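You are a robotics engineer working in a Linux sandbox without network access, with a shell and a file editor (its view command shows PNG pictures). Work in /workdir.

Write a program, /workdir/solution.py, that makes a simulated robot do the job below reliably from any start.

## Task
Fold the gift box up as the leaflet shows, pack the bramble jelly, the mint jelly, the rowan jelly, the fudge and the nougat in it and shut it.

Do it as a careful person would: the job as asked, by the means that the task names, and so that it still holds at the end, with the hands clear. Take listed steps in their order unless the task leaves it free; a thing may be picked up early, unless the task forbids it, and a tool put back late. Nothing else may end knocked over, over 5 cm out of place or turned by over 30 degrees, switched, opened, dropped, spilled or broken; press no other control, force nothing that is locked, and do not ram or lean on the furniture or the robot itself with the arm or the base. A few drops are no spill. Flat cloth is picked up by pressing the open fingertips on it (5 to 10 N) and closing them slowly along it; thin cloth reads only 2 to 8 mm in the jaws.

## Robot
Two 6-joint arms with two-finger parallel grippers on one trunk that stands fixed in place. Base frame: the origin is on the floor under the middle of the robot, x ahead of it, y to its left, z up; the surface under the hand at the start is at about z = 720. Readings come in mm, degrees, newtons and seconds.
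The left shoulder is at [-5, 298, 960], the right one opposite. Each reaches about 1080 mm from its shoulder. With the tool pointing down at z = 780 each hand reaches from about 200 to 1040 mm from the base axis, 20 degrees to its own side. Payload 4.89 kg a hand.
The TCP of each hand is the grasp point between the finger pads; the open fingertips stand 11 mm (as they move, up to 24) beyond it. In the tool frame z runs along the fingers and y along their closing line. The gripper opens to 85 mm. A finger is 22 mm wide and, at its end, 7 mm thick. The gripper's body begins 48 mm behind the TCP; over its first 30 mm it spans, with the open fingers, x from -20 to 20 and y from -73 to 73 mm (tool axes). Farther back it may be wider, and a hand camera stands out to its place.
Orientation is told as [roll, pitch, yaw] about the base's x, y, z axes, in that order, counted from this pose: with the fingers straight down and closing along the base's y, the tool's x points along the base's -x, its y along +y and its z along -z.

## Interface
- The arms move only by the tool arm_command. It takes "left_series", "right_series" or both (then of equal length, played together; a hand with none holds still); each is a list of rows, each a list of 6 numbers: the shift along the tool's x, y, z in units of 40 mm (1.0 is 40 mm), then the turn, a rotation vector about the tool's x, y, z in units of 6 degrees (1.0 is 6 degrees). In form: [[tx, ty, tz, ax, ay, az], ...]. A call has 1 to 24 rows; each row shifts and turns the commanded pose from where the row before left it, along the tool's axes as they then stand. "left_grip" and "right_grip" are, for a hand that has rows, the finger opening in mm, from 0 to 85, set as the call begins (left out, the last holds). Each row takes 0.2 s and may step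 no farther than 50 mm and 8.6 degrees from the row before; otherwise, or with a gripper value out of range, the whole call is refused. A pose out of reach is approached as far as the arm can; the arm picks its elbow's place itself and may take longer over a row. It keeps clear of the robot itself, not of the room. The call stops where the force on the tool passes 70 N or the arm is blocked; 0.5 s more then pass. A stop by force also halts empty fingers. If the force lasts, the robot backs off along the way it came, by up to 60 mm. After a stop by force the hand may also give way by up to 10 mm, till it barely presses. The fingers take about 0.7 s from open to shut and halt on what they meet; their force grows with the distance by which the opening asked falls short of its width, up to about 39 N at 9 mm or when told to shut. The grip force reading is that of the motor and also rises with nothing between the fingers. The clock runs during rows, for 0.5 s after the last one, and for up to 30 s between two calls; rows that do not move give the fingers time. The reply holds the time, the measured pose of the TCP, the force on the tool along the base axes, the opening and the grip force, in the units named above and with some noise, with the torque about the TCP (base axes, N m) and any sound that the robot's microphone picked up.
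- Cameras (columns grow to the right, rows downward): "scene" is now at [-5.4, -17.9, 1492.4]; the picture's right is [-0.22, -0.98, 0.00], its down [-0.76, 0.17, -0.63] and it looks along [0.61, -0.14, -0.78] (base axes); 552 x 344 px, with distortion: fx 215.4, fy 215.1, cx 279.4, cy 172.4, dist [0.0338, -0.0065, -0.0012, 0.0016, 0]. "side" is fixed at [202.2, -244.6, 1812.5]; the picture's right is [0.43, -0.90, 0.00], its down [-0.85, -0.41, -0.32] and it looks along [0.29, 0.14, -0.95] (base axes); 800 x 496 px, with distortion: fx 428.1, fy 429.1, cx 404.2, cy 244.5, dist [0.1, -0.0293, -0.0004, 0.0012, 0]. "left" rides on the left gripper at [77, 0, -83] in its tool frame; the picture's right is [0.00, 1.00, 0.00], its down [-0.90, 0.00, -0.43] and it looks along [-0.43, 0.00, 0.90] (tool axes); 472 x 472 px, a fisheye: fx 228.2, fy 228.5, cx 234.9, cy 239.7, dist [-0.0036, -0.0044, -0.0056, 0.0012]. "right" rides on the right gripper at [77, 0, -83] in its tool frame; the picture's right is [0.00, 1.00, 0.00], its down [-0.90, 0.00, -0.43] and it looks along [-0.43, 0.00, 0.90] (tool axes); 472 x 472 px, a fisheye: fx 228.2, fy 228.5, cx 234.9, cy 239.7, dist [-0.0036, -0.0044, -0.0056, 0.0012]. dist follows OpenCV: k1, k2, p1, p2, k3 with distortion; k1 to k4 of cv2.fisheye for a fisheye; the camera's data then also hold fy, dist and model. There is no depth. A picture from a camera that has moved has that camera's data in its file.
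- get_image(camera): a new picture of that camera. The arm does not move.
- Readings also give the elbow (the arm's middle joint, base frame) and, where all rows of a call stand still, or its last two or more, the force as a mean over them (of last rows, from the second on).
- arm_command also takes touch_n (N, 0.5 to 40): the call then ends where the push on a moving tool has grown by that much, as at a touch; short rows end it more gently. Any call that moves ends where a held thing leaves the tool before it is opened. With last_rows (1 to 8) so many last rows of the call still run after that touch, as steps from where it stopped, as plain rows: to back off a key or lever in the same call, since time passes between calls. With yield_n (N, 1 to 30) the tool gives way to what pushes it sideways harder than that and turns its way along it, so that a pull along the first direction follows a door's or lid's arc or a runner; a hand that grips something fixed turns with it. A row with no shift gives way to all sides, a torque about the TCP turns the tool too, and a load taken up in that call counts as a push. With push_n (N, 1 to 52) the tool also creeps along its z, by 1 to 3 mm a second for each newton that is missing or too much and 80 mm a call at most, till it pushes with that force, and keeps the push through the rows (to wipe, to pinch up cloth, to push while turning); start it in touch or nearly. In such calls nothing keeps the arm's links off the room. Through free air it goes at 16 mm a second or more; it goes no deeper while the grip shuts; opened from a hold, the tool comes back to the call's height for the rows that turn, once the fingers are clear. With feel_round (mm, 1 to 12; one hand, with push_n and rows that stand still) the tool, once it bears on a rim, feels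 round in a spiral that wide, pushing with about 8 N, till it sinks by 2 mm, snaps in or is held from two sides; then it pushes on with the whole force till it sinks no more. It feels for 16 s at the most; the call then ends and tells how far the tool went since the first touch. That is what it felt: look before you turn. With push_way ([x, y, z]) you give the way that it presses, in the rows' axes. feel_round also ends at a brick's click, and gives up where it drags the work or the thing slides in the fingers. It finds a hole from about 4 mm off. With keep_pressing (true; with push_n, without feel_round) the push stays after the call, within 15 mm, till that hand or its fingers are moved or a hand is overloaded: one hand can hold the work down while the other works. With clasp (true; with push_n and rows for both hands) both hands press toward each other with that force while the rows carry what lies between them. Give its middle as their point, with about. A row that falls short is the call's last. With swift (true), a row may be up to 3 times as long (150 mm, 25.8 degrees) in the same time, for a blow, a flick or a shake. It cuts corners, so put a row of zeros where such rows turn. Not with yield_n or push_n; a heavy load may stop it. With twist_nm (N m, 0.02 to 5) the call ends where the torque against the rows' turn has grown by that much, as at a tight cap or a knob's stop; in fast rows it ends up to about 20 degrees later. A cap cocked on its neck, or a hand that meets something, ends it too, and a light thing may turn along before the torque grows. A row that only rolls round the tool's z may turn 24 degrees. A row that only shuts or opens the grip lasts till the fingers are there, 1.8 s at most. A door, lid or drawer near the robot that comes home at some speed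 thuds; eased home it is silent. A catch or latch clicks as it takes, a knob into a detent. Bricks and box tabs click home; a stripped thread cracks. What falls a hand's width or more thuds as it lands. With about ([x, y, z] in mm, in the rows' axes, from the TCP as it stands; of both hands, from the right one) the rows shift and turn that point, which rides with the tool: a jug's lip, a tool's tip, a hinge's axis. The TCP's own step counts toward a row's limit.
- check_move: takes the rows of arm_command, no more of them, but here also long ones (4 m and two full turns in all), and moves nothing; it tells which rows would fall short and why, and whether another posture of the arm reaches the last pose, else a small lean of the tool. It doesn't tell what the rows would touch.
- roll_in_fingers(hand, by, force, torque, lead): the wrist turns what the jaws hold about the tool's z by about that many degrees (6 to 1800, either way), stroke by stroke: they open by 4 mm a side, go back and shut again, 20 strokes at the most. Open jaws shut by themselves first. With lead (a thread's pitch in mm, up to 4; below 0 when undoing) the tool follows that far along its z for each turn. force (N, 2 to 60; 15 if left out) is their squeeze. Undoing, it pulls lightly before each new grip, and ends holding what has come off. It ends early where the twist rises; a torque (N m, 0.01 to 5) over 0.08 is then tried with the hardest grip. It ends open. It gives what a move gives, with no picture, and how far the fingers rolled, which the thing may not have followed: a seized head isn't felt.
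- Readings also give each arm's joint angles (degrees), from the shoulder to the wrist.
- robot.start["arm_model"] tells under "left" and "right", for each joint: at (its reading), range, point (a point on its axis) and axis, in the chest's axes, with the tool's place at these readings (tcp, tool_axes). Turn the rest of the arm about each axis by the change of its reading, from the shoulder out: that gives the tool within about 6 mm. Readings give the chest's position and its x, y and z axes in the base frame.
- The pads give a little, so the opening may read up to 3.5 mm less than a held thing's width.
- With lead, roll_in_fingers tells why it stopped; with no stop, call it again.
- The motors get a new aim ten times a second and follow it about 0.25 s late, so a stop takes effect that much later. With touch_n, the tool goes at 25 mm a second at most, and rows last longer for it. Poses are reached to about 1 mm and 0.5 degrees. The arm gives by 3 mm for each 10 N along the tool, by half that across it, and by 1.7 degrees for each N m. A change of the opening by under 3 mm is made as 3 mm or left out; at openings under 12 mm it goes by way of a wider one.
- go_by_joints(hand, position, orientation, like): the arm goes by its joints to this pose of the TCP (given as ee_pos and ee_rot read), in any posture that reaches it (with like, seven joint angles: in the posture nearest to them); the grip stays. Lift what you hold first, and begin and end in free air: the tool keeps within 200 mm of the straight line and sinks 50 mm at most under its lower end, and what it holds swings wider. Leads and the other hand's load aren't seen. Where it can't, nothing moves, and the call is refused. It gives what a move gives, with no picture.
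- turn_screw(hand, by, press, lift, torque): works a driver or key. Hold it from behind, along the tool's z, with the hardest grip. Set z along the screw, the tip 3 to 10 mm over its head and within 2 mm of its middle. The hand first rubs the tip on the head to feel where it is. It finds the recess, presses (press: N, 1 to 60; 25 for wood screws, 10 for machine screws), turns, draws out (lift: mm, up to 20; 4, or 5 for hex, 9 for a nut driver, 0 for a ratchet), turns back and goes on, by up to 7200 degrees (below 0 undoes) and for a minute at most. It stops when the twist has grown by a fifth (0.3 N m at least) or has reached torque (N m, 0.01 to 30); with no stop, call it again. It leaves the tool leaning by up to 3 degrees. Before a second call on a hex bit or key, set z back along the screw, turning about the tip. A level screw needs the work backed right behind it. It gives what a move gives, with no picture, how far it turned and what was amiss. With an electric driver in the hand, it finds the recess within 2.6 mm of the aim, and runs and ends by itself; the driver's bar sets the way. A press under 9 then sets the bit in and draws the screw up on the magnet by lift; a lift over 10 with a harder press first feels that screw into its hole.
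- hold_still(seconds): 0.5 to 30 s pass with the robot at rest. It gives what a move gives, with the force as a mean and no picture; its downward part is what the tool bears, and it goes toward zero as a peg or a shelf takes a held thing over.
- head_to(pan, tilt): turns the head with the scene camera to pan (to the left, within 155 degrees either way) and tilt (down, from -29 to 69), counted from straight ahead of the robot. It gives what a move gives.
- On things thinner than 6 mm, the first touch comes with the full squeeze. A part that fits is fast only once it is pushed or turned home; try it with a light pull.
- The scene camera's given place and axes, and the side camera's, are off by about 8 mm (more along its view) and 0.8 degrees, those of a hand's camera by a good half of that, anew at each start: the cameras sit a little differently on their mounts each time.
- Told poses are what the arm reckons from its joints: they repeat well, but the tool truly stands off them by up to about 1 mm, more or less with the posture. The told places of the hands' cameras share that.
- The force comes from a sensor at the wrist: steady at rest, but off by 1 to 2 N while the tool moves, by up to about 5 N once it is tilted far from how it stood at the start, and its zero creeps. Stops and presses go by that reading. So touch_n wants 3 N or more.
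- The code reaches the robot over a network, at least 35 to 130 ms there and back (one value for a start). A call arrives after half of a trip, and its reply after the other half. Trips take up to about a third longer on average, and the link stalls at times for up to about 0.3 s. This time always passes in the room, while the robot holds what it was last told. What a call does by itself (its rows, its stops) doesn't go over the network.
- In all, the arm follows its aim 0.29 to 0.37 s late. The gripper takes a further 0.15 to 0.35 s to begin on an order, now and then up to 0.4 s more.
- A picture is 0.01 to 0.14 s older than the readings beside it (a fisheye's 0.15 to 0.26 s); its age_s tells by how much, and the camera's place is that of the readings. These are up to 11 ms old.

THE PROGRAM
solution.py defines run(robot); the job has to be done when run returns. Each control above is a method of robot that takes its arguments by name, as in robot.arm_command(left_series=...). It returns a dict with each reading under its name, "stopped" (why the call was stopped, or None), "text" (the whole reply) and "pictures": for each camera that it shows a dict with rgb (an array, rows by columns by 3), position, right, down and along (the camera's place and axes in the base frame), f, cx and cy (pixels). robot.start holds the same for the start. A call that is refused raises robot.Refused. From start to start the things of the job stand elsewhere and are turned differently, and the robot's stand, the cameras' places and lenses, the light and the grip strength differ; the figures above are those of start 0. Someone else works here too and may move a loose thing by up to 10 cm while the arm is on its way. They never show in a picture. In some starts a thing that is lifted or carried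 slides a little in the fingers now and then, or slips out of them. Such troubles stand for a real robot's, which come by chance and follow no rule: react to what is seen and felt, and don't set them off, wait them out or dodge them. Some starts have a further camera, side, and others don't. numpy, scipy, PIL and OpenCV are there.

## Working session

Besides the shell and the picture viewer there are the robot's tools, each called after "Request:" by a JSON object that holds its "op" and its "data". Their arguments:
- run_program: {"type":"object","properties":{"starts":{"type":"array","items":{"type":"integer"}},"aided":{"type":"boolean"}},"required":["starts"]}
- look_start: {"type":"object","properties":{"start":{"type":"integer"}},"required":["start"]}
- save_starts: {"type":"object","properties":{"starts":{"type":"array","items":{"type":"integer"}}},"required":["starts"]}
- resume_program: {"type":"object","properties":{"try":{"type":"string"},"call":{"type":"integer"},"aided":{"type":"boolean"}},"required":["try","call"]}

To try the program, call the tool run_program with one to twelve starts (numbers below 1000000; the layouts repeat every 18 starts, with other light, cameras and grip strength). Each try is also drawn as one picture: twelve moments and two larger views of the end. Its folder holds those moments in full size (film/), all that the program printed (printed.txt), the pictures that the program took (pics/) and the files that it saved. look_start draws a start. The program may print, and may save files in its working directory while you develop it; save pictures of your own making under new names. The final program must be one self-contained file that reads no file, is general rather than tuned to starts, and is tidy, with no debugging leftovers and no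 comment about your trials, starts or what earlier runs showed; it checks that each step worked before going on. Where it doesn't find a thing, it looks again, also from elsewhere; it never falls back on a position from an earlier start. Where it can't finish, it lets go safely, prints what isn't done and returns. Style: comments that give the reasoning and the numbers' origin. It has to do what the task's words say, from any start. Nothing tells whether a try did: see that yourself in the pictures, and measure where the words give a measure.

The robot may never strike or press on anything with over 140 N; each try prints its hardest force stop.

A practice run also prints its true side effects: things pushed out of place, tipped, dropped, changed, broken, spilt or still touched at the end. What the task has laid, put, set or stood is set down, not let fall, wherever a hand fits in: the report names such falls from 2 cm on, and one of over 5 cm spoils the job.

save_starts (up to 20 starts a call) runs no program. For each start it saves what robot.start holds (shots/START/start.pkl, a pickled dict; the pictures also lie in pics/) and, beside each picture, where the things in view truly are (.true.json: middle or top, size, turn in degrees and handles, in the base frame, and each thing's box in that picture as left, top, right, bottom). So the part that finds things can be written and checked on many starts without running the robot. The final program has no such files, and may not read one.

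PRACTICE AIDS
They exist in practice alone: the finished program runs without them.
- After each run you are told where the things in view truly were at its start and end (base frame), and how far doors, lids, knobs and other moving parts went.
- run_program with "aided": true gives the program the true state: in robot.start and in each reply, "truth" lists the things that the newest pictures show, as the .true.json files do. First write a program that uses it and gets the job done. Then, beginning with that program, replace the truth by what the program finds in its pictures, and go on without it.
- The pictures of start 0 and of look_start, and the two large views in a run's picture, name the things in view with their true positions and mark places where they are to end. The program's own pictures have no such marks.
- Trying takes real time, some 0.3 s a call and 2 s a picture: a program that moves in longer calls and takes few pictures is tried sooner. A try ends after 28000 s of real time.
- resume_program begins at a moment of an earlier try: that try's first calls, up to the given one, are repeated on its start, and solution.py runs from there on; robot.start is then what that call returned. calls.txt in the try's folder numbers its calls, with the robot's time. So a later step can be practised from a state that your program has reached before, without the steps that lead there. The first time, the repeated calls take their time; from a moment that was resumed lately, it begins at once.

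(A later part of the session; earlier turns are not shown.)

```bash
cd /workdir && cat src/c_vision.py src/e_arms.py
```

```text
# ---------------------------------------------------------------- pictures

WOOD = np.float32([198, 146, 88])   # the table's usual colour; scaling it to this undoes light and colour cast


class View:
    """A hand camera's picture. The mount error (shift in mm, turn in degrees) is shared by all its views."""

    def __init__(self, hand, picture, mounts):
        self.hand, self.mounts, self.lens = hand, mounts, picture
        self.told = pose(picture['position'], Rotation.from_matrix(
            np.column_stack([picture[key] for key in ('right', 'down', 'along')])).as_matrix())
        rgb = picture['rgb'].astype(np.float32)
        hue, strength, value = np.moveaxis(cv2.cvtColor(rgb / 255, cv2.COLOR_RGB2HSV), -1, 0)
        wood = (hue > 23) & (hue < 45) & (strength > 0.4) & (value > 0.3)
        self.balanced = rgb * (WOOD / np.median(rgb[wood], axis=0)) if wood.sum() > 1000 else rgb
        # Green minus red is high on the card's faces and negative on wood, floor and cut edges.
        self.green = cv2.GaussianBlur(self.balanced[..., 1] - self.balanced[..., 0], (0, 0), 0.6)
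        self.light = self.balanced[..., :2].mean(axis=2)

    def frame(self):
        error = self.mounts[self.hand]
        return self.told @ pose(error[:3], cv2.Rodrigues(np.radians(error[3:]))[0])

    def eye(self):
        return self.frame()[:3, 3]

    def pixels(self, points):
        frame, lens = self.frame(), self.lens
        local = (points - frame[:3, 3]) @ frame[:3, :3]
        radius = np.maximum(np.hypot(local[..., 0], local[..., 1]), 1e-9)
        angle = np.arctan2(radius, local[..., 2])
        scale = angle * np.polyval([*lens['dist'][::-1], 1], np.minimum(angle, 1.5) ** 2) / radius
        return np.stack([lens['cx'] + lens['f'] * scale * local[..., 0],
                         lens['cy'] + lens['fy'] * scale * local[..., 1]], axis=-1)

    def shows(self, pixels):
        """Inside the picture and inside the lens's circle, which ends 1.08 rad off the axis."""
        off = np.hypot(pixels[..., 0] - self.lens['cx'], pixels[..., 1] - self.lens['cy'])
        size = np.array(self.green.shape[::-1])
        return (off < 1.05 * self.lens['f']) & np.all((pixels > 3) & (pixels < size - 4), axis=-1)

    @staticmethod
    def read(image, pixels):
        pixels = pixels.astype(np.float32)
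        return cv2.remap(image, pixels[..., 0], pixels[..., 1], cv2.INTER_LINEAR)


def on_panels(frames, panels, points):
    return np.einsum('nij,nj->ni', frames[panels, :3, :3], points) + frames[panels, :3, 3]


def visible_edges(view, box):
    """The model's edge points that should show as a step from green to not green in this view."""
    frames, eye = box.frames(), view.eye()
    local_eye = np.einsum('pji,pj->pi', frames[:, :3, :3], eye - frames[:, :3, 3])[EDGE_PANEL]
    points = np.column_stack([EDGE_POINT, np.where(local_eye[:, 2] > CARD / 2, CARD, 0)])
    normals = np.column_stack([EDGE_NORMAL, np.zeros(len(points))])
    tangents = np.column_stack([-EDGE_NORMAL[:, 1], EDGE_NORMAL[:, 0], np.zeros(len(points))])
    world = on_panels(frames, EDGE_PANEL, points)
    pixels = view.pixels(world)
    along = view.pixels(on_panels(frames, EDGE_PANEL, points + tangents)) - pixels
    out = view.pixels(on_panels(frames, EDGE_PANEL, points + normals)) - pixels
    across = along[:, ::-1] * (1, -1) / (np.linalg.norm(along, axis=1, keepdims=True) + 1e-9)
    across *= np.sign(np.sum(across * out, axis=1, keepdims=True))
    sight = local_eye - points
    distance = np.linalg.norm(sight, axis=1)
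    facing = np.sum(sight * normals, axis=1) / distance
    # A brown cut face shows against the green if it is a pixel wide; other edges need the table behind them.
    cut_shows = EDGE_CUT & (facing * CARD * view.lens['f'] / distance > 1) & (np.abs(sight[:, 2]) > 0.1 * distance)
    beside = on_panels(frames, EDGE_PANEL, points + 5 * normals)
    outline = np.isinf(box.first_hit(eye, beside, EDGE_PANEL)) & (np.abs(sight[:, 2]) > 0.25 * distance)
    unhidden = (1 - box.first_hit(eye, world, EDGE_PANEL)) * distance < 2
    keep = (cut_shows | outline) & unhidden & view.shows(pixels)
    return np.flatnonzero(keep), points[keep], pixels[keep], across[keep]


def match_edges(view, box, reach):
    """For each visible edge point, the step in the picture within reach pixels of it."""
    index, points, pixels, across = visible_edges(view, box)
    if not len(index):
        return index, points, pixels, across, np.zeros(0, bool), np.zeros(0, bool)
    offsets = np.arange(-reach - 3, reach + 3.1, 0.5)
    lines = pixels[:, None] + across[:, None] * offsets[:, None]
    green, light = view.read(view.green, lines), view.read(view.light, lines)
    fall = green[:, 4:-8] - green[:, 8:-4]
    # The black fingers also end the green; they stay dark beyond the step.
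    real = (green[:, 2:-10] > 0.12 * light[:, 2:-10]) & (light[:, 12:] > 0.62 * light[:, :-12])
    nearness = 1 - 0.3 * (offsets[6:-6] / reach) ** 2
    best = np.clip(np.argmax(fall * real * nearness, axis=1), 1, fall.shape[1] - 2)
    rows = np.arange(len(index))
    before, peak, after = (fall[rows, best + k] for k in (-1, 0, 1))
    found = real[rows, best] & (peak > 0.1 * light[rows, best]) & (peak >= before) & (peak >= after)
    offset = offsets[6 + best] + 0.25 * (after - before) / np.maximum(2 * peak - before - after, 1e-6)
    black = (light < 70) & (green < 0.25 * light)   # the wood's light is 172; shaded card is dark but stays green
    covered = black[:, len(offsets) // 2 - 5] | black[:, len(offsets) // 2 + 5]
    return index, points, pixels + across * offset[:, None], across, found, covered & ~found


def match_silhouette(views, box, choices):
    """The box with that one of the changes whose panels cover the most green and the least else."""
    votes = [np.where(view.green > 0.12 * view.light, 1, -1 * (view.light > 70)) for view in views]
    rims = np.insert(EDGE_POINT, 2, CARD / 2, axis=1)

    def score(change):
        points, total = on_panels(box.but(change).frames(), EDGE_PANEL, rims), 0
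        for view, vote in zip(views, votes):
            pixels, inside = view.pixels(points).round().astype(np.int32), np.zeros(vote.shape, np.uint8)
            for index in range(len(PANELS)):
                cv2.fillPoly(inside, [pixels[EDGE_PANEL == index]], 1)
            total += vote[inside > 0].sum()
        return total

    return box.but(max(choices, key=score))


def fit_box(views, box, spreads, reaches=(10, 5, 3, 2), mount_spread=None):
    """Move the model onto the pictures' edges by robust Gauss-Newton steps.

    spreads names the values to fit and how far each may be off. With mount_spread the cameras'
    mounts are fitted as well. Returns the box, and for each panel the number of its edge points
    that lie on a step in the pictures and the number that should.
    """
    prior, box, mounts = box, Box(box), views[0].mounts
    unknowns = [(box, key, prior[key], spread) for key, spread in spreads.items()]
    if mount_spread is not None:
        unknowns += [(mounts[hand], i, 0, mount_spread[i]) for hand in mounts for i in range(6)]
    stiffness = np.array([1 / spread for *_, spread in unknowns])
    for reach in reaches:
        matches = [match_edges(view, box, reach) for view in views]

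        def misses():
            frames = box.frames()
            return np.concatenate([
                np.sum((view.pixels(on_panels(frames, EDGE_PANEL[index], points)) - seen) * across, axis=1)
                for view, (index, points, seen, across, _, _) in zip(views, matches)])

        index, found, covered = (np.concatenate([match[k] for match in matches]) for k in (0, 4, 5))
        # Creases are rounded, so they tell less than cuts; neighbouring points share their errors.
        trust = found * np.where(EDGE_CUT[index], 0.7, 0.3)
        for _ in range(3):
            miss, slopes = misses(), []
            for store, key, _, _ in unknowns:
                store[key] += 0.05
                slopes.append((misses() - miss) / 0.05)
                store[key] -= 0.05
            weight = trust / np.sqrt(1 + (miss / (0.25 * reach)) ** 2)
            drift = np.array([store[key] - centre for store, key, centre, _ in unknowns])
            change = np.linalg.lstsq(np.vstack([np.array(slopes).T * weight[:, None], np.diag(stiffness)]),
                                     -np.concatenate([miss * weight, drift * stiffness]), rcond=None)[0]
            for (store, key, _, _), amount in zip(unknowns, change):
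                store[key] += amount
    good = found & (np.abs(misses()) < 1.5)
    return box, {name: (int(np.sum(good[EDGE_PANEL[index] == i])), int(np.sum(~covered[EDGE_PANEL[index] == i])))
                 for i, name in enumerate(PANELS)}


# ---------------------------------------------------------------- the arms

FINGER = 11        # half the width of a finger
GIVE = np.array([0.33, 0.33, 0.45])   # mm that a pressing arm yields per newton, along the base's axes
SIGN = {'left': 1, 'right': -1}
REACH = 895        # see stretch; the arm's model gives 927 when straight


def stretch(hand, points):
    """How far a wrist above these points is from the arm's first axis."""
    return np.linalg.norm(np.asarray(points)[..., :2] - (60, 420 * SIGN[hand]), axis=-1)


def tip_length(opening):
    """How far the fingertips stand beyond the TCP: they swing on 57 mm links, 24.3 mm out when shut."""
    return math.sqrt(57.15 ** 2 - (opening / 2 - 6.5) ** 2) - 32.5


def tool_axes(pointing, closing):
    z = unit(pointing)
    y = unit(closing - z * np.dot(closing, z))
    return np.column_stack([np.cross(y, z), y, z])


def tool_at(frame, point, axes, part=(0, 0, tip_length(0))):
    """The TCP's pose that puts a part of the tool on a point, both point and axes given in a frame."""
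    result = frame @ pose(np.asarray(point, float) - axes @ part, axes)
    # In a mirrored frame the same gripper results with its two fingers swapped.
    result[:3, 1] *= np.sign(np.linalg.det(frame))
    return result


class Arms:
    """Moves along absolute poses. The robot takes only relative rows, so its commanded pose is tracked here."""

    def __init__(self, robot):
        self.robot, self.reply = robot, robot.start
        self.aim = {hand: self.pose(hand) for hand in HANDS}
        self.holding = set()   # hands that press on the work and must go on doing so after a stop
        self.clicks = 0

    def pose(self, hand):
        axes = Rotation.from_euler('xyz', self.reply[f'{hand}_ee_rot'], degrees=True).as_matrix() @ DOWN
        return pose(self.reply[f'{hand}_ee_pos'], axes)

    def force(self, hand):
        return np.array(self.reply[f'{hand}_ft_force'])

    def opening(self, hand):
        return self.reply[f'{hand}_grip_width']

    def note(self, reply):
        self.reply = reply
        self.clicks += sum(line.count('click') for line in reply['text'].split('\n') if line.startswith('heard'))

    def wait(self, seconds):
        self.note(self.robot.hold_still(seconds=seconds))

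    def rows(self, hand, poses):
        steps = [step_between(a, b) for a, b in zip([self.aim[hand]] + poses, poses)]
        return [[*map(float, shift / 40), *map(float, spin / 6)] for shift, spin in steps]

    def move(self, paths, grips=None, step=40, spin=8, loaded=False, **options):
        """Take hands through lists of poses together. False if a touch, or the loss of a load, ended it."""
        count = max(map(len, paths.values()))
        corners = {hand: [self.aim[hand], *path] + [path[-1]] * (count - len(path)) for hand, path in paths.items()}
        dense = {hand: [] for hand in paths}
        for i in range(count):
            sizes = [np.linalg.norm(step_between(*path[i:i + 2]), axis=1) / (step, spin) for path in corners.values()]
            parts = max(1, math.ceil(np.max(sizes)))
            for hand, path in corners.items():
                dense[hand] += [blend(path[i], path[i + 1], (j + 1) / parts) for j in range(parts)]
        options.update({f'{hand}_grip': round(float(width), 1) for hand, width in (grips or {}).items()})
        done, total = 0, len(dense[hand])
        while done < total:
            chunk = {hand: path[done:done + 24] for hand, path in dense.items()}
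            series = {f'{hand}_series': self.rows(hand, path) for hand, path in chunk.items()}
            self.note(self.robot.arm_command(**series, **options))
            self.aim.update({hand: path[-1] for hand, path in chunk.items()})
            stop = self.reply['stopped']
            if 'out of reach' in self.reply['text']:
                self.aim.update({hand: self.pose(hand) for hand in (HANDS if stop else paths)})
                raise Trouble('a pose was out of reach')
            if not stop:
                done += 24
                continue
            # A stop sets both commanded poses to the measured ones, which takes a holding hand's push away.
            pushes = {hand: [self.aim[hand]] for hand in self.holding - set(paths)}
            self.aim = {hand: self.pose(hand) for hand in HANDS}
            if 'passed its limit' in stop or 'blocked' in stop:
                raise Trouble(stop)
            if pushes:
                self.move(pushes, step=5)
            if loaded or 'left the tool' not in stop:
                return False
            # A panel that springs off a finger counts as a lost load; go on from the nearest row ahead.
            row = int(re.search(r'row (\d+)', stop).group(1))
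            done += max(row - 2, 0)
        return True

    def go(self, hand, *poses, grip=None, **options):
        return self.move({hand: poses}, None if grip is None else {hand: grip}, **options)

    def grip(self, hand, opening):
        """The fingers start up to 0.75 s late and take 0.7 s; three still rows and the call's end cover most."""
        self.go(hand, *[self.aim[hand]] * 3, grip=opening)
        self.wait(0.5)

    def rise(self, hand, height, **options):
        self.holding.discard(hand)
        here = self.pose(hand)
        self.go(hand, shifted(here, 3 * Z), shifted(here, height * Z), **options)

    def lift_both(self, level):
        """Both hands stop pressing and go straight up to that height, if they are below it."""
        self.holding.clear()
        self.move({hand: [shifted(self.pose(hand), max(level - self.pose(hand)[2, 3], 0) * Z)] for hand in HANDS})

    def settle(self):
        """At rest in free air the measured poses are the commanded ones, which undoes any drift."""
        self.aim = {hand: self.pose(hand) for hand in HANDS}

    def lower(self, hand, goal, **options):
        """Go down through what should be free air."""
        if not self.go(hand, goal, step=10, touch_n=7, **options):
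            raise Trouble('a hand met something on its way down')

    def press(self, hand, touching, force):
        """Press with shut fingers, which first meet the work at that pose, and keep pressing."""
        self.go(hand, shifted(touching, 70 * Z), grip=0)
        self.lower(hand, shifted(touching, 7 * Z))
        rest = self.force(hand)
        self.go(hand, shifted(touching, -GIVE * force * Z), step=3)
        for _ in range(4):
            # Sideways forces are evened out too, so that all of the friction is left for holding.
            missing = force * Z - (self.force(hand) - rest)
            if np.abs(missing).max() < 2.5:
                break
            self.go(hand, shifted(self.aim[hand], -0.9 * GIVE * missing), step=3)
        if (self.force(hand) - rest)[2] < force / 2:
            raise Trouble('the holding hand found nothing to press on')
        self.holding.add(hand)
```

```bash
cd /workdir && cat src/g_move.py
```

```text
# ---------------------------------------------------------------- moving things

def leaning(yaw, lean):
    """The axes of a tool that closes level, with its fingers leaning away from its camera."""
    return turn(Z, yaw) @ turn(Y, -lean) @ DOWN


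class Grasp:
    """A way to take an item and to set it down again.

    The jaws close along the item's axis across. Its top is tilted about that line, to the side that
    the fingers lean to, so a change of the lean between taking and setting down turns it over.
    """

    LEANS = (-55, 35)   # beyond these the wrist or the camera would come too near the table

    def __init__(self, item, across, yaw, lean, end_lean=None):
        self.item, self.place, self.across, self.yaw, self.lean = item, item.place, across, yaw, lean
        self.span = item.size[across]
        # Glass bears the full squeeze. A carton gets about 6 N, which is plenty for its weight.
        self.squeezed = self.span - (12 if item.is_jar else 3.5)
        top = 1 if across == 2 else 2
        self.section = item.size[[3 - across - top, top]]
        ahead, _, up = item.frame[:3, top] @ turn(Z, yaw)
        self.tilt = round(math.degrees(math.atan2(ahead, up)))
        self.end_lean = wrap(self.tilt + lean + 10, 90) - 10 if end_lean is None else end_lean
        self.end_tilt = wrap(self.tilt + lean - self.end_lean)
        # The pads go to the item's middle, or as much higher as keeps the tips 5 over its foot. At
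        # an upright jar it is 16, so that the fingers' knuckles stay above the walls.
        tips = 16 if item.is_jar and self.fits_box() else 5
        self.middle = (tip_length(self.span) - 12) * Z
        for angle in {lean, self.end_lean}:
            lacking = tips + np.abs(heading(angle)) @ (12, FINGER) - self.depth(angle)
            self.middle = self.middle - max(lacking, 0) * leaning(0, angle)[2]

    def depth(self, lean):
        """How far the item's foot is under its middle when the tool leans like that."""
        return np.abs(heading(self.tilt + self.lean - lean)) @ self.section[::-1] / 2

    def taking(self, lift=0):
        return tool_at(np.eye(4), self.item.frame[:3, 3] + lift * Z, leaning(self.yaw, self.lean), self.middle)

    def setting(self, place, foot_z, yaw):
        return tool_at(np.eye(4), (*place, foot_z + self.depth(self.end_lean)), leaning(yaw, self.end_lean),
                       self.middle)

    def room(self, obstacles):
        """The free width beside the item, on the side where a finger has less of it."""
        beside, along = ((obstacles - self.place) @ turn(Z, self.yaw)[:2, :2]).T
        return np.abs(along[np.abs(beside) < FINGER + 5]).min(initial=99) - self.span / 2

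    def ends_upright(self):
        return self.across != 2 and self.end_tilt == 0

    def is_plain(self):
        return self.ends_upright() and self.tilt == 0

    def fits_box(self):
        return self.is_plain() and self.lean == 0 and self.across == 1


class Mover:
    """Carries the items, and slides the blank to where it can be folded."""

    CARRY = 80   # an item's foot is carried this high: well over the walls (54) and the jars (42)
    ROOM = 19    # the least room for a finger: 13 at its bulge, 3 for the card, and some play

    def __init__(self, arms, scene):
        self.arms, self.scene = arms, scene
        self.site = None
        self.packing = False   # until then, an item in the tray is in the way
        self.loaded = None     # the hand that holds an item
        self.lane = None       # the spot last chosen for turning an item over
        self.blocked = []      # grasps for which the fingers found no room

    def in_way(self, site, points):
        """How far points lie outside the ground that the blank sweeps, and that the hands need round it."""
        swept = [BLANK.distance(self.scene.box.toward(site, share), points) for share in np.linspace(0.15, 1, 6)]
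        return np.min([FINGER_ROOM.distance(site, points), *swept], axis=0) - 16

    def blockers(self, site):
        return [item for item in self.scene.found() if not (self.packing and self.is_packed(item))
                and (self.in_way(site, item.outline()).min() < 0 or not item.upright())]

    def choose_site(self):
        """Square to the table's edge, clear of the furniture, and with every crease in reach."""
        box, table = self.scene.box, self.scene.table
        # The farthest places of the two wrists while they fold, in the working frame.
        wrists = ((169, -15, 0), (0, 110, 0)), ((156, 240, 0), (120, 110, 0))

        def cost(site):
            too_far = max(stretch(hand, carry(site.working_frame(), points)).max()
                          for hand, points in zip(site.hands(), wrists)) - REACH
            cramped = 70 - table.clearance(carry(site.frame(), np.insert(EDGE_POINT, 2, 0, axis=1))).min()
            overhang = 185 - (site['x'] - table.edge)   # a fingertip beside the blank reaches out to 180
            return (12 * max(too_far, 0) + 8 * max(cramped, 0) + 6 * max(overhang, 0)
                    + 70 * len(self.blockers(site)) + 0.3 * box.distance(site)[0])

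        return min((box.but({'x': table.edge + depth, 'y': along * box.mirror(), 'yaw': 90 - 90 * box.mirror()})
                    for depth in range(166, 290, 6) for along in range(-150, 11, 10)), key=cost)

    def make_room(self):
        """Get the blank to its site and the items out of its way. True if anything had to be moved."""
        self.site = self.site or self.choose_site()
        for item in self.scene.items:
            if item.lost:
                self.locate(item)
        blockers = self.blockers(self.site)
        for item in blockers:
            self.put_aside(item)
        shift, spin = self.scene.box.distance(self.site)
        if self.scene.calibration or shift > 25 or spin > 8:
            self.slide_blank(self.site)
            return True
        return bool(blockers)

    def slide_blank(self, site):
        """Drag the blank under two fingertips, which slip a little, so look again after each stretch."""
        arms, scene = self.arms, self.scene
        front = (-40, FRONT_Y + TOP_WIDTH / 2, WALL_HEIGHT + CARD) if self.packing else (-40, -30, CARD)
        spots = dict(zip(site.hands(), (front, (-40, 220, CARD))))
        for _ in range(2):
            tops = {hand: pose(carry(scene.box.working_frame(), spot) + 130 * Z, DOWN) for hand, spot in spots.items()}
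            arms.lift_both(scene.level() + 120)
            arms.move({hand: [top] for hand, top in tops.items()}, dict.fromkeys(HANDS, 85))
            scene.follow(scene.look())
        before = scene.box
        for hand, spot in spots.items():
            arms.press(hand, tool_at(np.eye(4), carry(before.working_frame(), spot), DOWN), 10)
        scene.follow(scene.look())
        if scene.box.distance(before)[0] > 25:
            raise Trouble('the blank has moved')
        if scene.calibration:
            scene.set_level(np.mean([arms.pose(hand)[2, 3] for hand in HANDS]) - tip_length(0) - CARD)
        contents = [(item, np.linalg.inv(scene.box.frame()) @ item.frame) for item in scene.found()
                    if self.is_packed(item)]
        for _ in range(12):
            shift, spin = scene.box.distance(site)
            if shift < 7 and spin < 2:
                return
            there = scene.box.toward(site, 1 / max(1, shift / 70, spin / 12))
            motion, paths = there.frame() @ np.linalg.inv(scene.box.frame()), {}
            for hand in HANDS:
                # Start from where the hand would only press down. It must bend by 2 mm before the blank follows.
                slack = shifted(arms.aim[hand], GIVE * (arms.force(hand) - 10 * Z))
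                moved = motion @ slack
                paths[hand] = [shifted(moved, 2 * unit(moved[:3, 3] - slack[:3, 3]))]
            arms.move(paths, step=8)
            scene.box = there
            scene.follow(scene.look())
            for item, inside in contents:
                item.frame = scene.box.frame() @ inside
        raise Trouble('the blank does not slide')

    def obstacles(self, item):
        """Points, as seen from above, on the card and round the other items that rise well over its foot."""
        scene, low = self.scene, item.frame[2, 3] - item.half_height() + 12
        card = on_panels(scene.box.frames(), EDGE_PANEL, np.insert(EDGE_POINT, 2, 0, axis=1))
        others = [other.outline() for other in scene.others(item) if other.frame[2, 3] + other.half_height() > low]
        return np.concatenate([card[card[:, 2] > low, :2], [(0, 0)], *others])

    def choose_grasp(self, hand, item):
        """With the fingers clear of walls and neighbours, and upright if the arm reaches that far.

        An item that lies wrong way up in a free lane gets a quarter turn.
        """
        obstacles = self.obstacles(item)
        if item.is_jar and abs(item.frame[2, 2]) > 0.97:
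            ways = [(1, yaw) for yaw in range(-90, 91, 15)]
        else:
            ways = [(across, wrap(math.degrees(math.atan2(y, x)) - 90, 180))
                    for across, (x, y, z) in enumerate(item.frame[:3, :3].T) if abs(z) < 0.6]
        across, yaw = min(ways, key=lambda way: abs(way[1]))
        tilt = Grasp(item, across, yaw, 0).tilt
        if self.lane is not None and np.linalg.norm(item.place - self.lane) < 30 and across != 2 and abs(tilt) in (90, 180):
            return Grasp(item, across, yaw, *Grasp.LEANS[::1 if tilt == 90 else -1])

        def cost(grasp):
            tool = grasp.taking()
            too_far = stretch(hand, tool[:3, 3] - 245 * tool[:3, 2]) - REACH   # the wrist is 245 behind the TCP
            fingers = item.place + np.outer((-1, 1), tool[:2, 1]) * (grasp.span / 2 + 15)
            cramped = 35 - np.linalg.norm(obstacles[:, None] - fingers, axis=-1).min()
            failures = sum(np.linalg.norm(old.place - item.place) < 15 and abs(wrap(old.yaw - grasp.yaw, 180)) < 25
                           for old in self.blocked)
            return (10 * max(too_far, 0) + 3 * max(cramped, 0) + 500 * (grasp.room(obstacles) < self.ROOM)
                    + grasp.lean + 0.05 * abs(grasp.yaw) + 100 * failures + 20 * (not grasp.fits_box())
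                    + 30 * (grasp.across == 2) + 200 * abs(item.frame[2, grasp.across]))

        return min((Grasp(item, *way, lean) for way in ways for lean in (0, 10, 18, 26, 34)), key=cost)

    def travel(self, hand, goal, **options):
        """Go to a pose at carrying height, keeping away from the back of the table, where tall things stand."""
        here = self.arms.aim[hand]
        here = shifted(here, max(min(goal[2, 3], self.scene.level() + 120) - here[2, 3], 0) * Z)
        back = self.scene.table.edge + 280
        far = abs(goal[1, 3] - here[1, 3]) > 110
        corners = [shifted(end, -max(end[0, 3] - back, 0) * far * X) for end in (here, goal)]
        if np.linalg.norm(step_between(here, goal)[1]) > 120:
            # The short way round could lead through the last joint's end stop.
            corners.insert(1, pose((corners[0][:3, 3] + corners[1][:3, 3]) / 2, DOWN))
        return self.arms.go(hand, here, *corners, goal, **options)

    def locate(self, item):
        """Find the item if need be. Returns the hand on its side, with the other one out of the way."""
        scene = self.scene
        self.arms.lift_both(scene.level() + 105)
        if item.lost or item.frame is None:
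            scene.seek(item)
        hand, idle = HANDS if item.place[1] > 0 else HANDS[::-1]
        self.travel(idle, pose((scene.table.edge + 150, 400 * SIGN[idle], scene.level() + 280), DOWN), grip=85)
        if item.lost:
            scene.examine(hand, item)
        return hand

    def clear_fingers(self, hand, item):
        """Drag a cornered item into the open under the shut fingertips, or the jaws would take a wall with it."""
        arms = self.arms
        for _ in range(4):
            obstacles = self.obstacles(item)
            if self.choose_grasp(hand, item).room(obstacles) >= self.ROOM:
                return
            shift = max((24 * heading(angle) for angle in range(0, 360, 15)),
                        key=lambda by: np.linalg.norm(obstacles[:, None] - item.outline() - 0.7 * by, axis=-1).min())
            # A jar that rolls goes half as far as the finger, which therefore starts behind its crest.
            touching = tool_at(np.eye(4), (*(item.place - shift / 4), item.frame[2, 3] + item.half_height()), DOWN)
            item.lost = True
            self.travel(hand, shifted(touching, 70 * Z), grip=0)
            arms.press(hand, touching, 6)
            arms.go(hand, shifted(arms.aim[hand], (*shift, 0)), step=3)
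            arms.rise(hand, 80)
            self.scene.examine(hand, item)
        raise Trouble(f'the fingers have no room beside the {item.name}')

    def pick(self, item):
        """Lift an item. Returns the hand and the grasp."""
        arms, scene, hand = self.arms, self.scene, self.locate(item)
        self.clear_fingers(hand, item)
        item.lost = True
        for _ in range(4):
            before, grasp = item.place, self.choose_grasp(hand, item)
            self.travel(hand, grasp.taking(self.CARRY), grip=85)
            if not scene.stands(item):
                break
            if not scene.spot(scene.look(hand), [item]):
                raise Trouble(f'the {item.name} is no longer where it was')
            if np.linalg.norm(item.place - before) < 12:
                break
        grasp = self.choose_grasp(hand, item)
        play = np.clip(grasp.room(self.obstacles(item)) - self.ROOM, 4, 11)
        arms.go(hand, grasp.taking(2 * grasp.depth(grasp.lean) + 8), grip=min(grasp.span + 2 * play, 85))
        arms.go(hand, grasp.taking(), step=10, touch_n=7)
        if arms.pose(hand)[2, 3] > grasp.taking(8)[2, 3]:
            self.blocked.append(grasp)
            self.lane = None
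            raise Trouble(f'the fingers met something beside the {item.name}')
        arms.grip(hand, grasp.squeezed)
        arms.wait(0.5)
        self.check_hold(hand, grasp, True)
        self.loaded = hand
        self.check_hold(hand, grasp, arms.go(hand, grasp.taking(10), grasp.taking(self.CARRY), step=15, loaded=True))
        return hand, grasp

    def check_hold(self, hand, grasp, unstopped):
        if not unstopped or not grasp.squeezed + 1.2 < self.arms.opening(hand) < grasp.span + 4:
            self.loaded, grasp.item.frame[:2, 3] = None, self.arms.pose(hand)[:2, 3]
            raise Trouble(f'the {grasp.item.name} is not in the fingers')

    def bring(self, hand, grasp, place, yaw):
        goal = grasp.setting(place, self.scene.level() + self.CARRY, yaw)
        self.check_hold(hand, grasp, self.travel(hand, goal, loaded=True))

    def set_down(self, hand, grasp, place, yaw):
        """Lower the item by touch, since it may have slid down in the fingers, and let go of it."""
        arms, scene, item = self.arms, self.scene, grasp.item

        def over(height):
            return grasp.setting(place, scene.floor(place) + height, yaw)

        if arms.go(hand, over(14), step=5, touch_n=5, loaded=True):
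            arms.go(hand, over(-3), step=2, touch_n=4, loaded=True)
        self.check_hold(hand, grasp, True)
        if arms.pose(hand)[2, 3] > over(20)[2, 3]:
            raise Trouble(f'the {item.name} met something on its way down')
        arms.grip(hand, grasp.span + 9)
        self.loaded, item.frame = None, over(0) @ np.linalg.inv(grasp.taking()) @ item.frame
        arms.go(hand, over(self.CARRY), step=15)
        arms.grip(hand, 85)
        if not grasp.is_plain():
            scene.examine(hand, item)
        elif not scene.spot(scene.look(hand), [item]) or np.linalg.norm(item.place - place) > 12:
            raise Trouble(f'the {item.name} does not stand where it was put')
        item.lost = False

    def lack(self, hand, spots, item):
        """By how much in all these spots are too near to something, or too far for an upright hand."""
        scene = self.scene
        # The open gripper's knuckles stand 73 out from its middle, and may come lower than a jar's top.
        round_things = [(other.place, other.radius + 88) for other in scene.others(item)]
        round_things += [(grasp.place, 50) for grasp in self.blocked]
        lacks = [130 - scene.table.clearance(spots), scene.table.edge + 70 - spots[..., 0],
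                 stretch(hand, spots) - (REACH - 30), 100 - SIGN[hand] * spots[..., 1],
                 item.radius + 25 - self.in_way(self.site, spots),
                 *[2 * (radius - np.linalg.norm(spots - place, axis=-1)) for place, radius in round_things]]
        return np.maximum(lacks, 0).sum(axis=0)

    def park(self, hand, grasp):
        """Set the held item on the nearest free spot. A fallen one needs a lane beyond it for the leaning hand."""
        item, spots = grasp.item, self.scene.table.grid.points[::4, ::4].reshape(-1, 2)
        lane = [0] if grasp.is_plain() else [0, 35, 70, 110, 200]
        lack = sum(self.lack(hand, spots + (ahead, 0), item) for ahead in lane)
        spot, yaw = spots[np.argmin(20 * lack + np.linalg.norm(spots - item.place, axis=1))], grasp.yaw
        if not grasp.is_plain():
            self.lane, yaw = spot, math.copysign(90, yaw) * (grasp.across == 2)
        elif grasp.across == 0 and grasp.lean == 0:
            yaw = math.copysign(90, yaw)   # so that the next grasp across its width is a comfortable one
        self.bring(hand, grasp, spot, yaw)
        self.set_down(hand, grasp, spot, yaw)

    def take(self, item, suits):
        """Pick an item, and set it down and pick it anew till the grasp suits."""
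        for _ in range(7):
            hand, grasp = self.pick(item)
            if suits(grasp):
                return hand, grasp
            self.park(hand, grasp)
        raise Trouble(f'the {item.name} does not come to stand upright')

    def put_aside(self, item):
        self.park(*self.take(item, Grasp.is_plain))

    def slot(self, item):
        return carry(self.scene.box.working_frame(), (*item.slot, 0))[:2]

    def in_tray(self, item):
        """The item's outline in the working frame."""
        return carry(np.linalg.inv(self.scene.box.working_frame()), np.insert(item.outline(), 2, 0, axis=1))[:, :2]

    def is_packed(self, item):
        """Standing in the tray, and clear of where the wings, the flap and the back wall will come."""
        outline = self.in_tray(item)
        return not item.lost and self.scene.stands(item) and np.all((outline > (-87, -73)) & (outline < (87, 82)))

    def pack(self, item):
        scene, self.packing = self.scene, True
        if item.lost:
            self.locate(item)
        if scene.box.distance(self.site)[0] > 45:   # a slot may then be out of reach
            self.make_room()
        for other in scene.others(item):
            # The item and the fingers that let go of it need this much room round the slot.
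            if np.all(np.abs(self.in_tray(other) - item.slot) < ((23, 34) if item.is_jar else (33, 36)), axis=1).any():
                self.put_aside(other)
        hand, grasp = self.take(item, Grasp.fits_box)
        for _ in range(4):
            # The fingers stand where the row leaves room: before and behind a jar, beside a carton.
            place = self.slot(item)
            yaw = wrap(scene.box['yaw'], 180) + (0 if item.is_jar else math.copysign(90, grasp.yaw))
            self.bring(hand, grasp, place, yaw)
            scene.follow(scene.look())
            if np.linalg.norm(self.slot(item) - place) < 2.5:
                break
        self.set_down(hand, grasp, place, yaw)

    def let_go(self):
        """After a trouble: stand a held item on whatever is below it, free the fingers and draw back."""
        arms, level = self.arms, self.scene.level()
        arms.holding.clear()
        hand, self.loaded = self.loaded, None
        if hand:
            arms.go(hand, shifted(arms.aim[hand], (level + 24 - arms.aim[hand][2, 3]) * Z), step=3, touch_n=4,
                    loaded=True)
        arms.move({hand: [arms.aim[hand]] * 6 for hand in HANDS},
                  {hand: np.clip(arms.opening(hand) + 10, 30, 85) for hand in HANDS})
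        arms.lift_both(level + 130)
```

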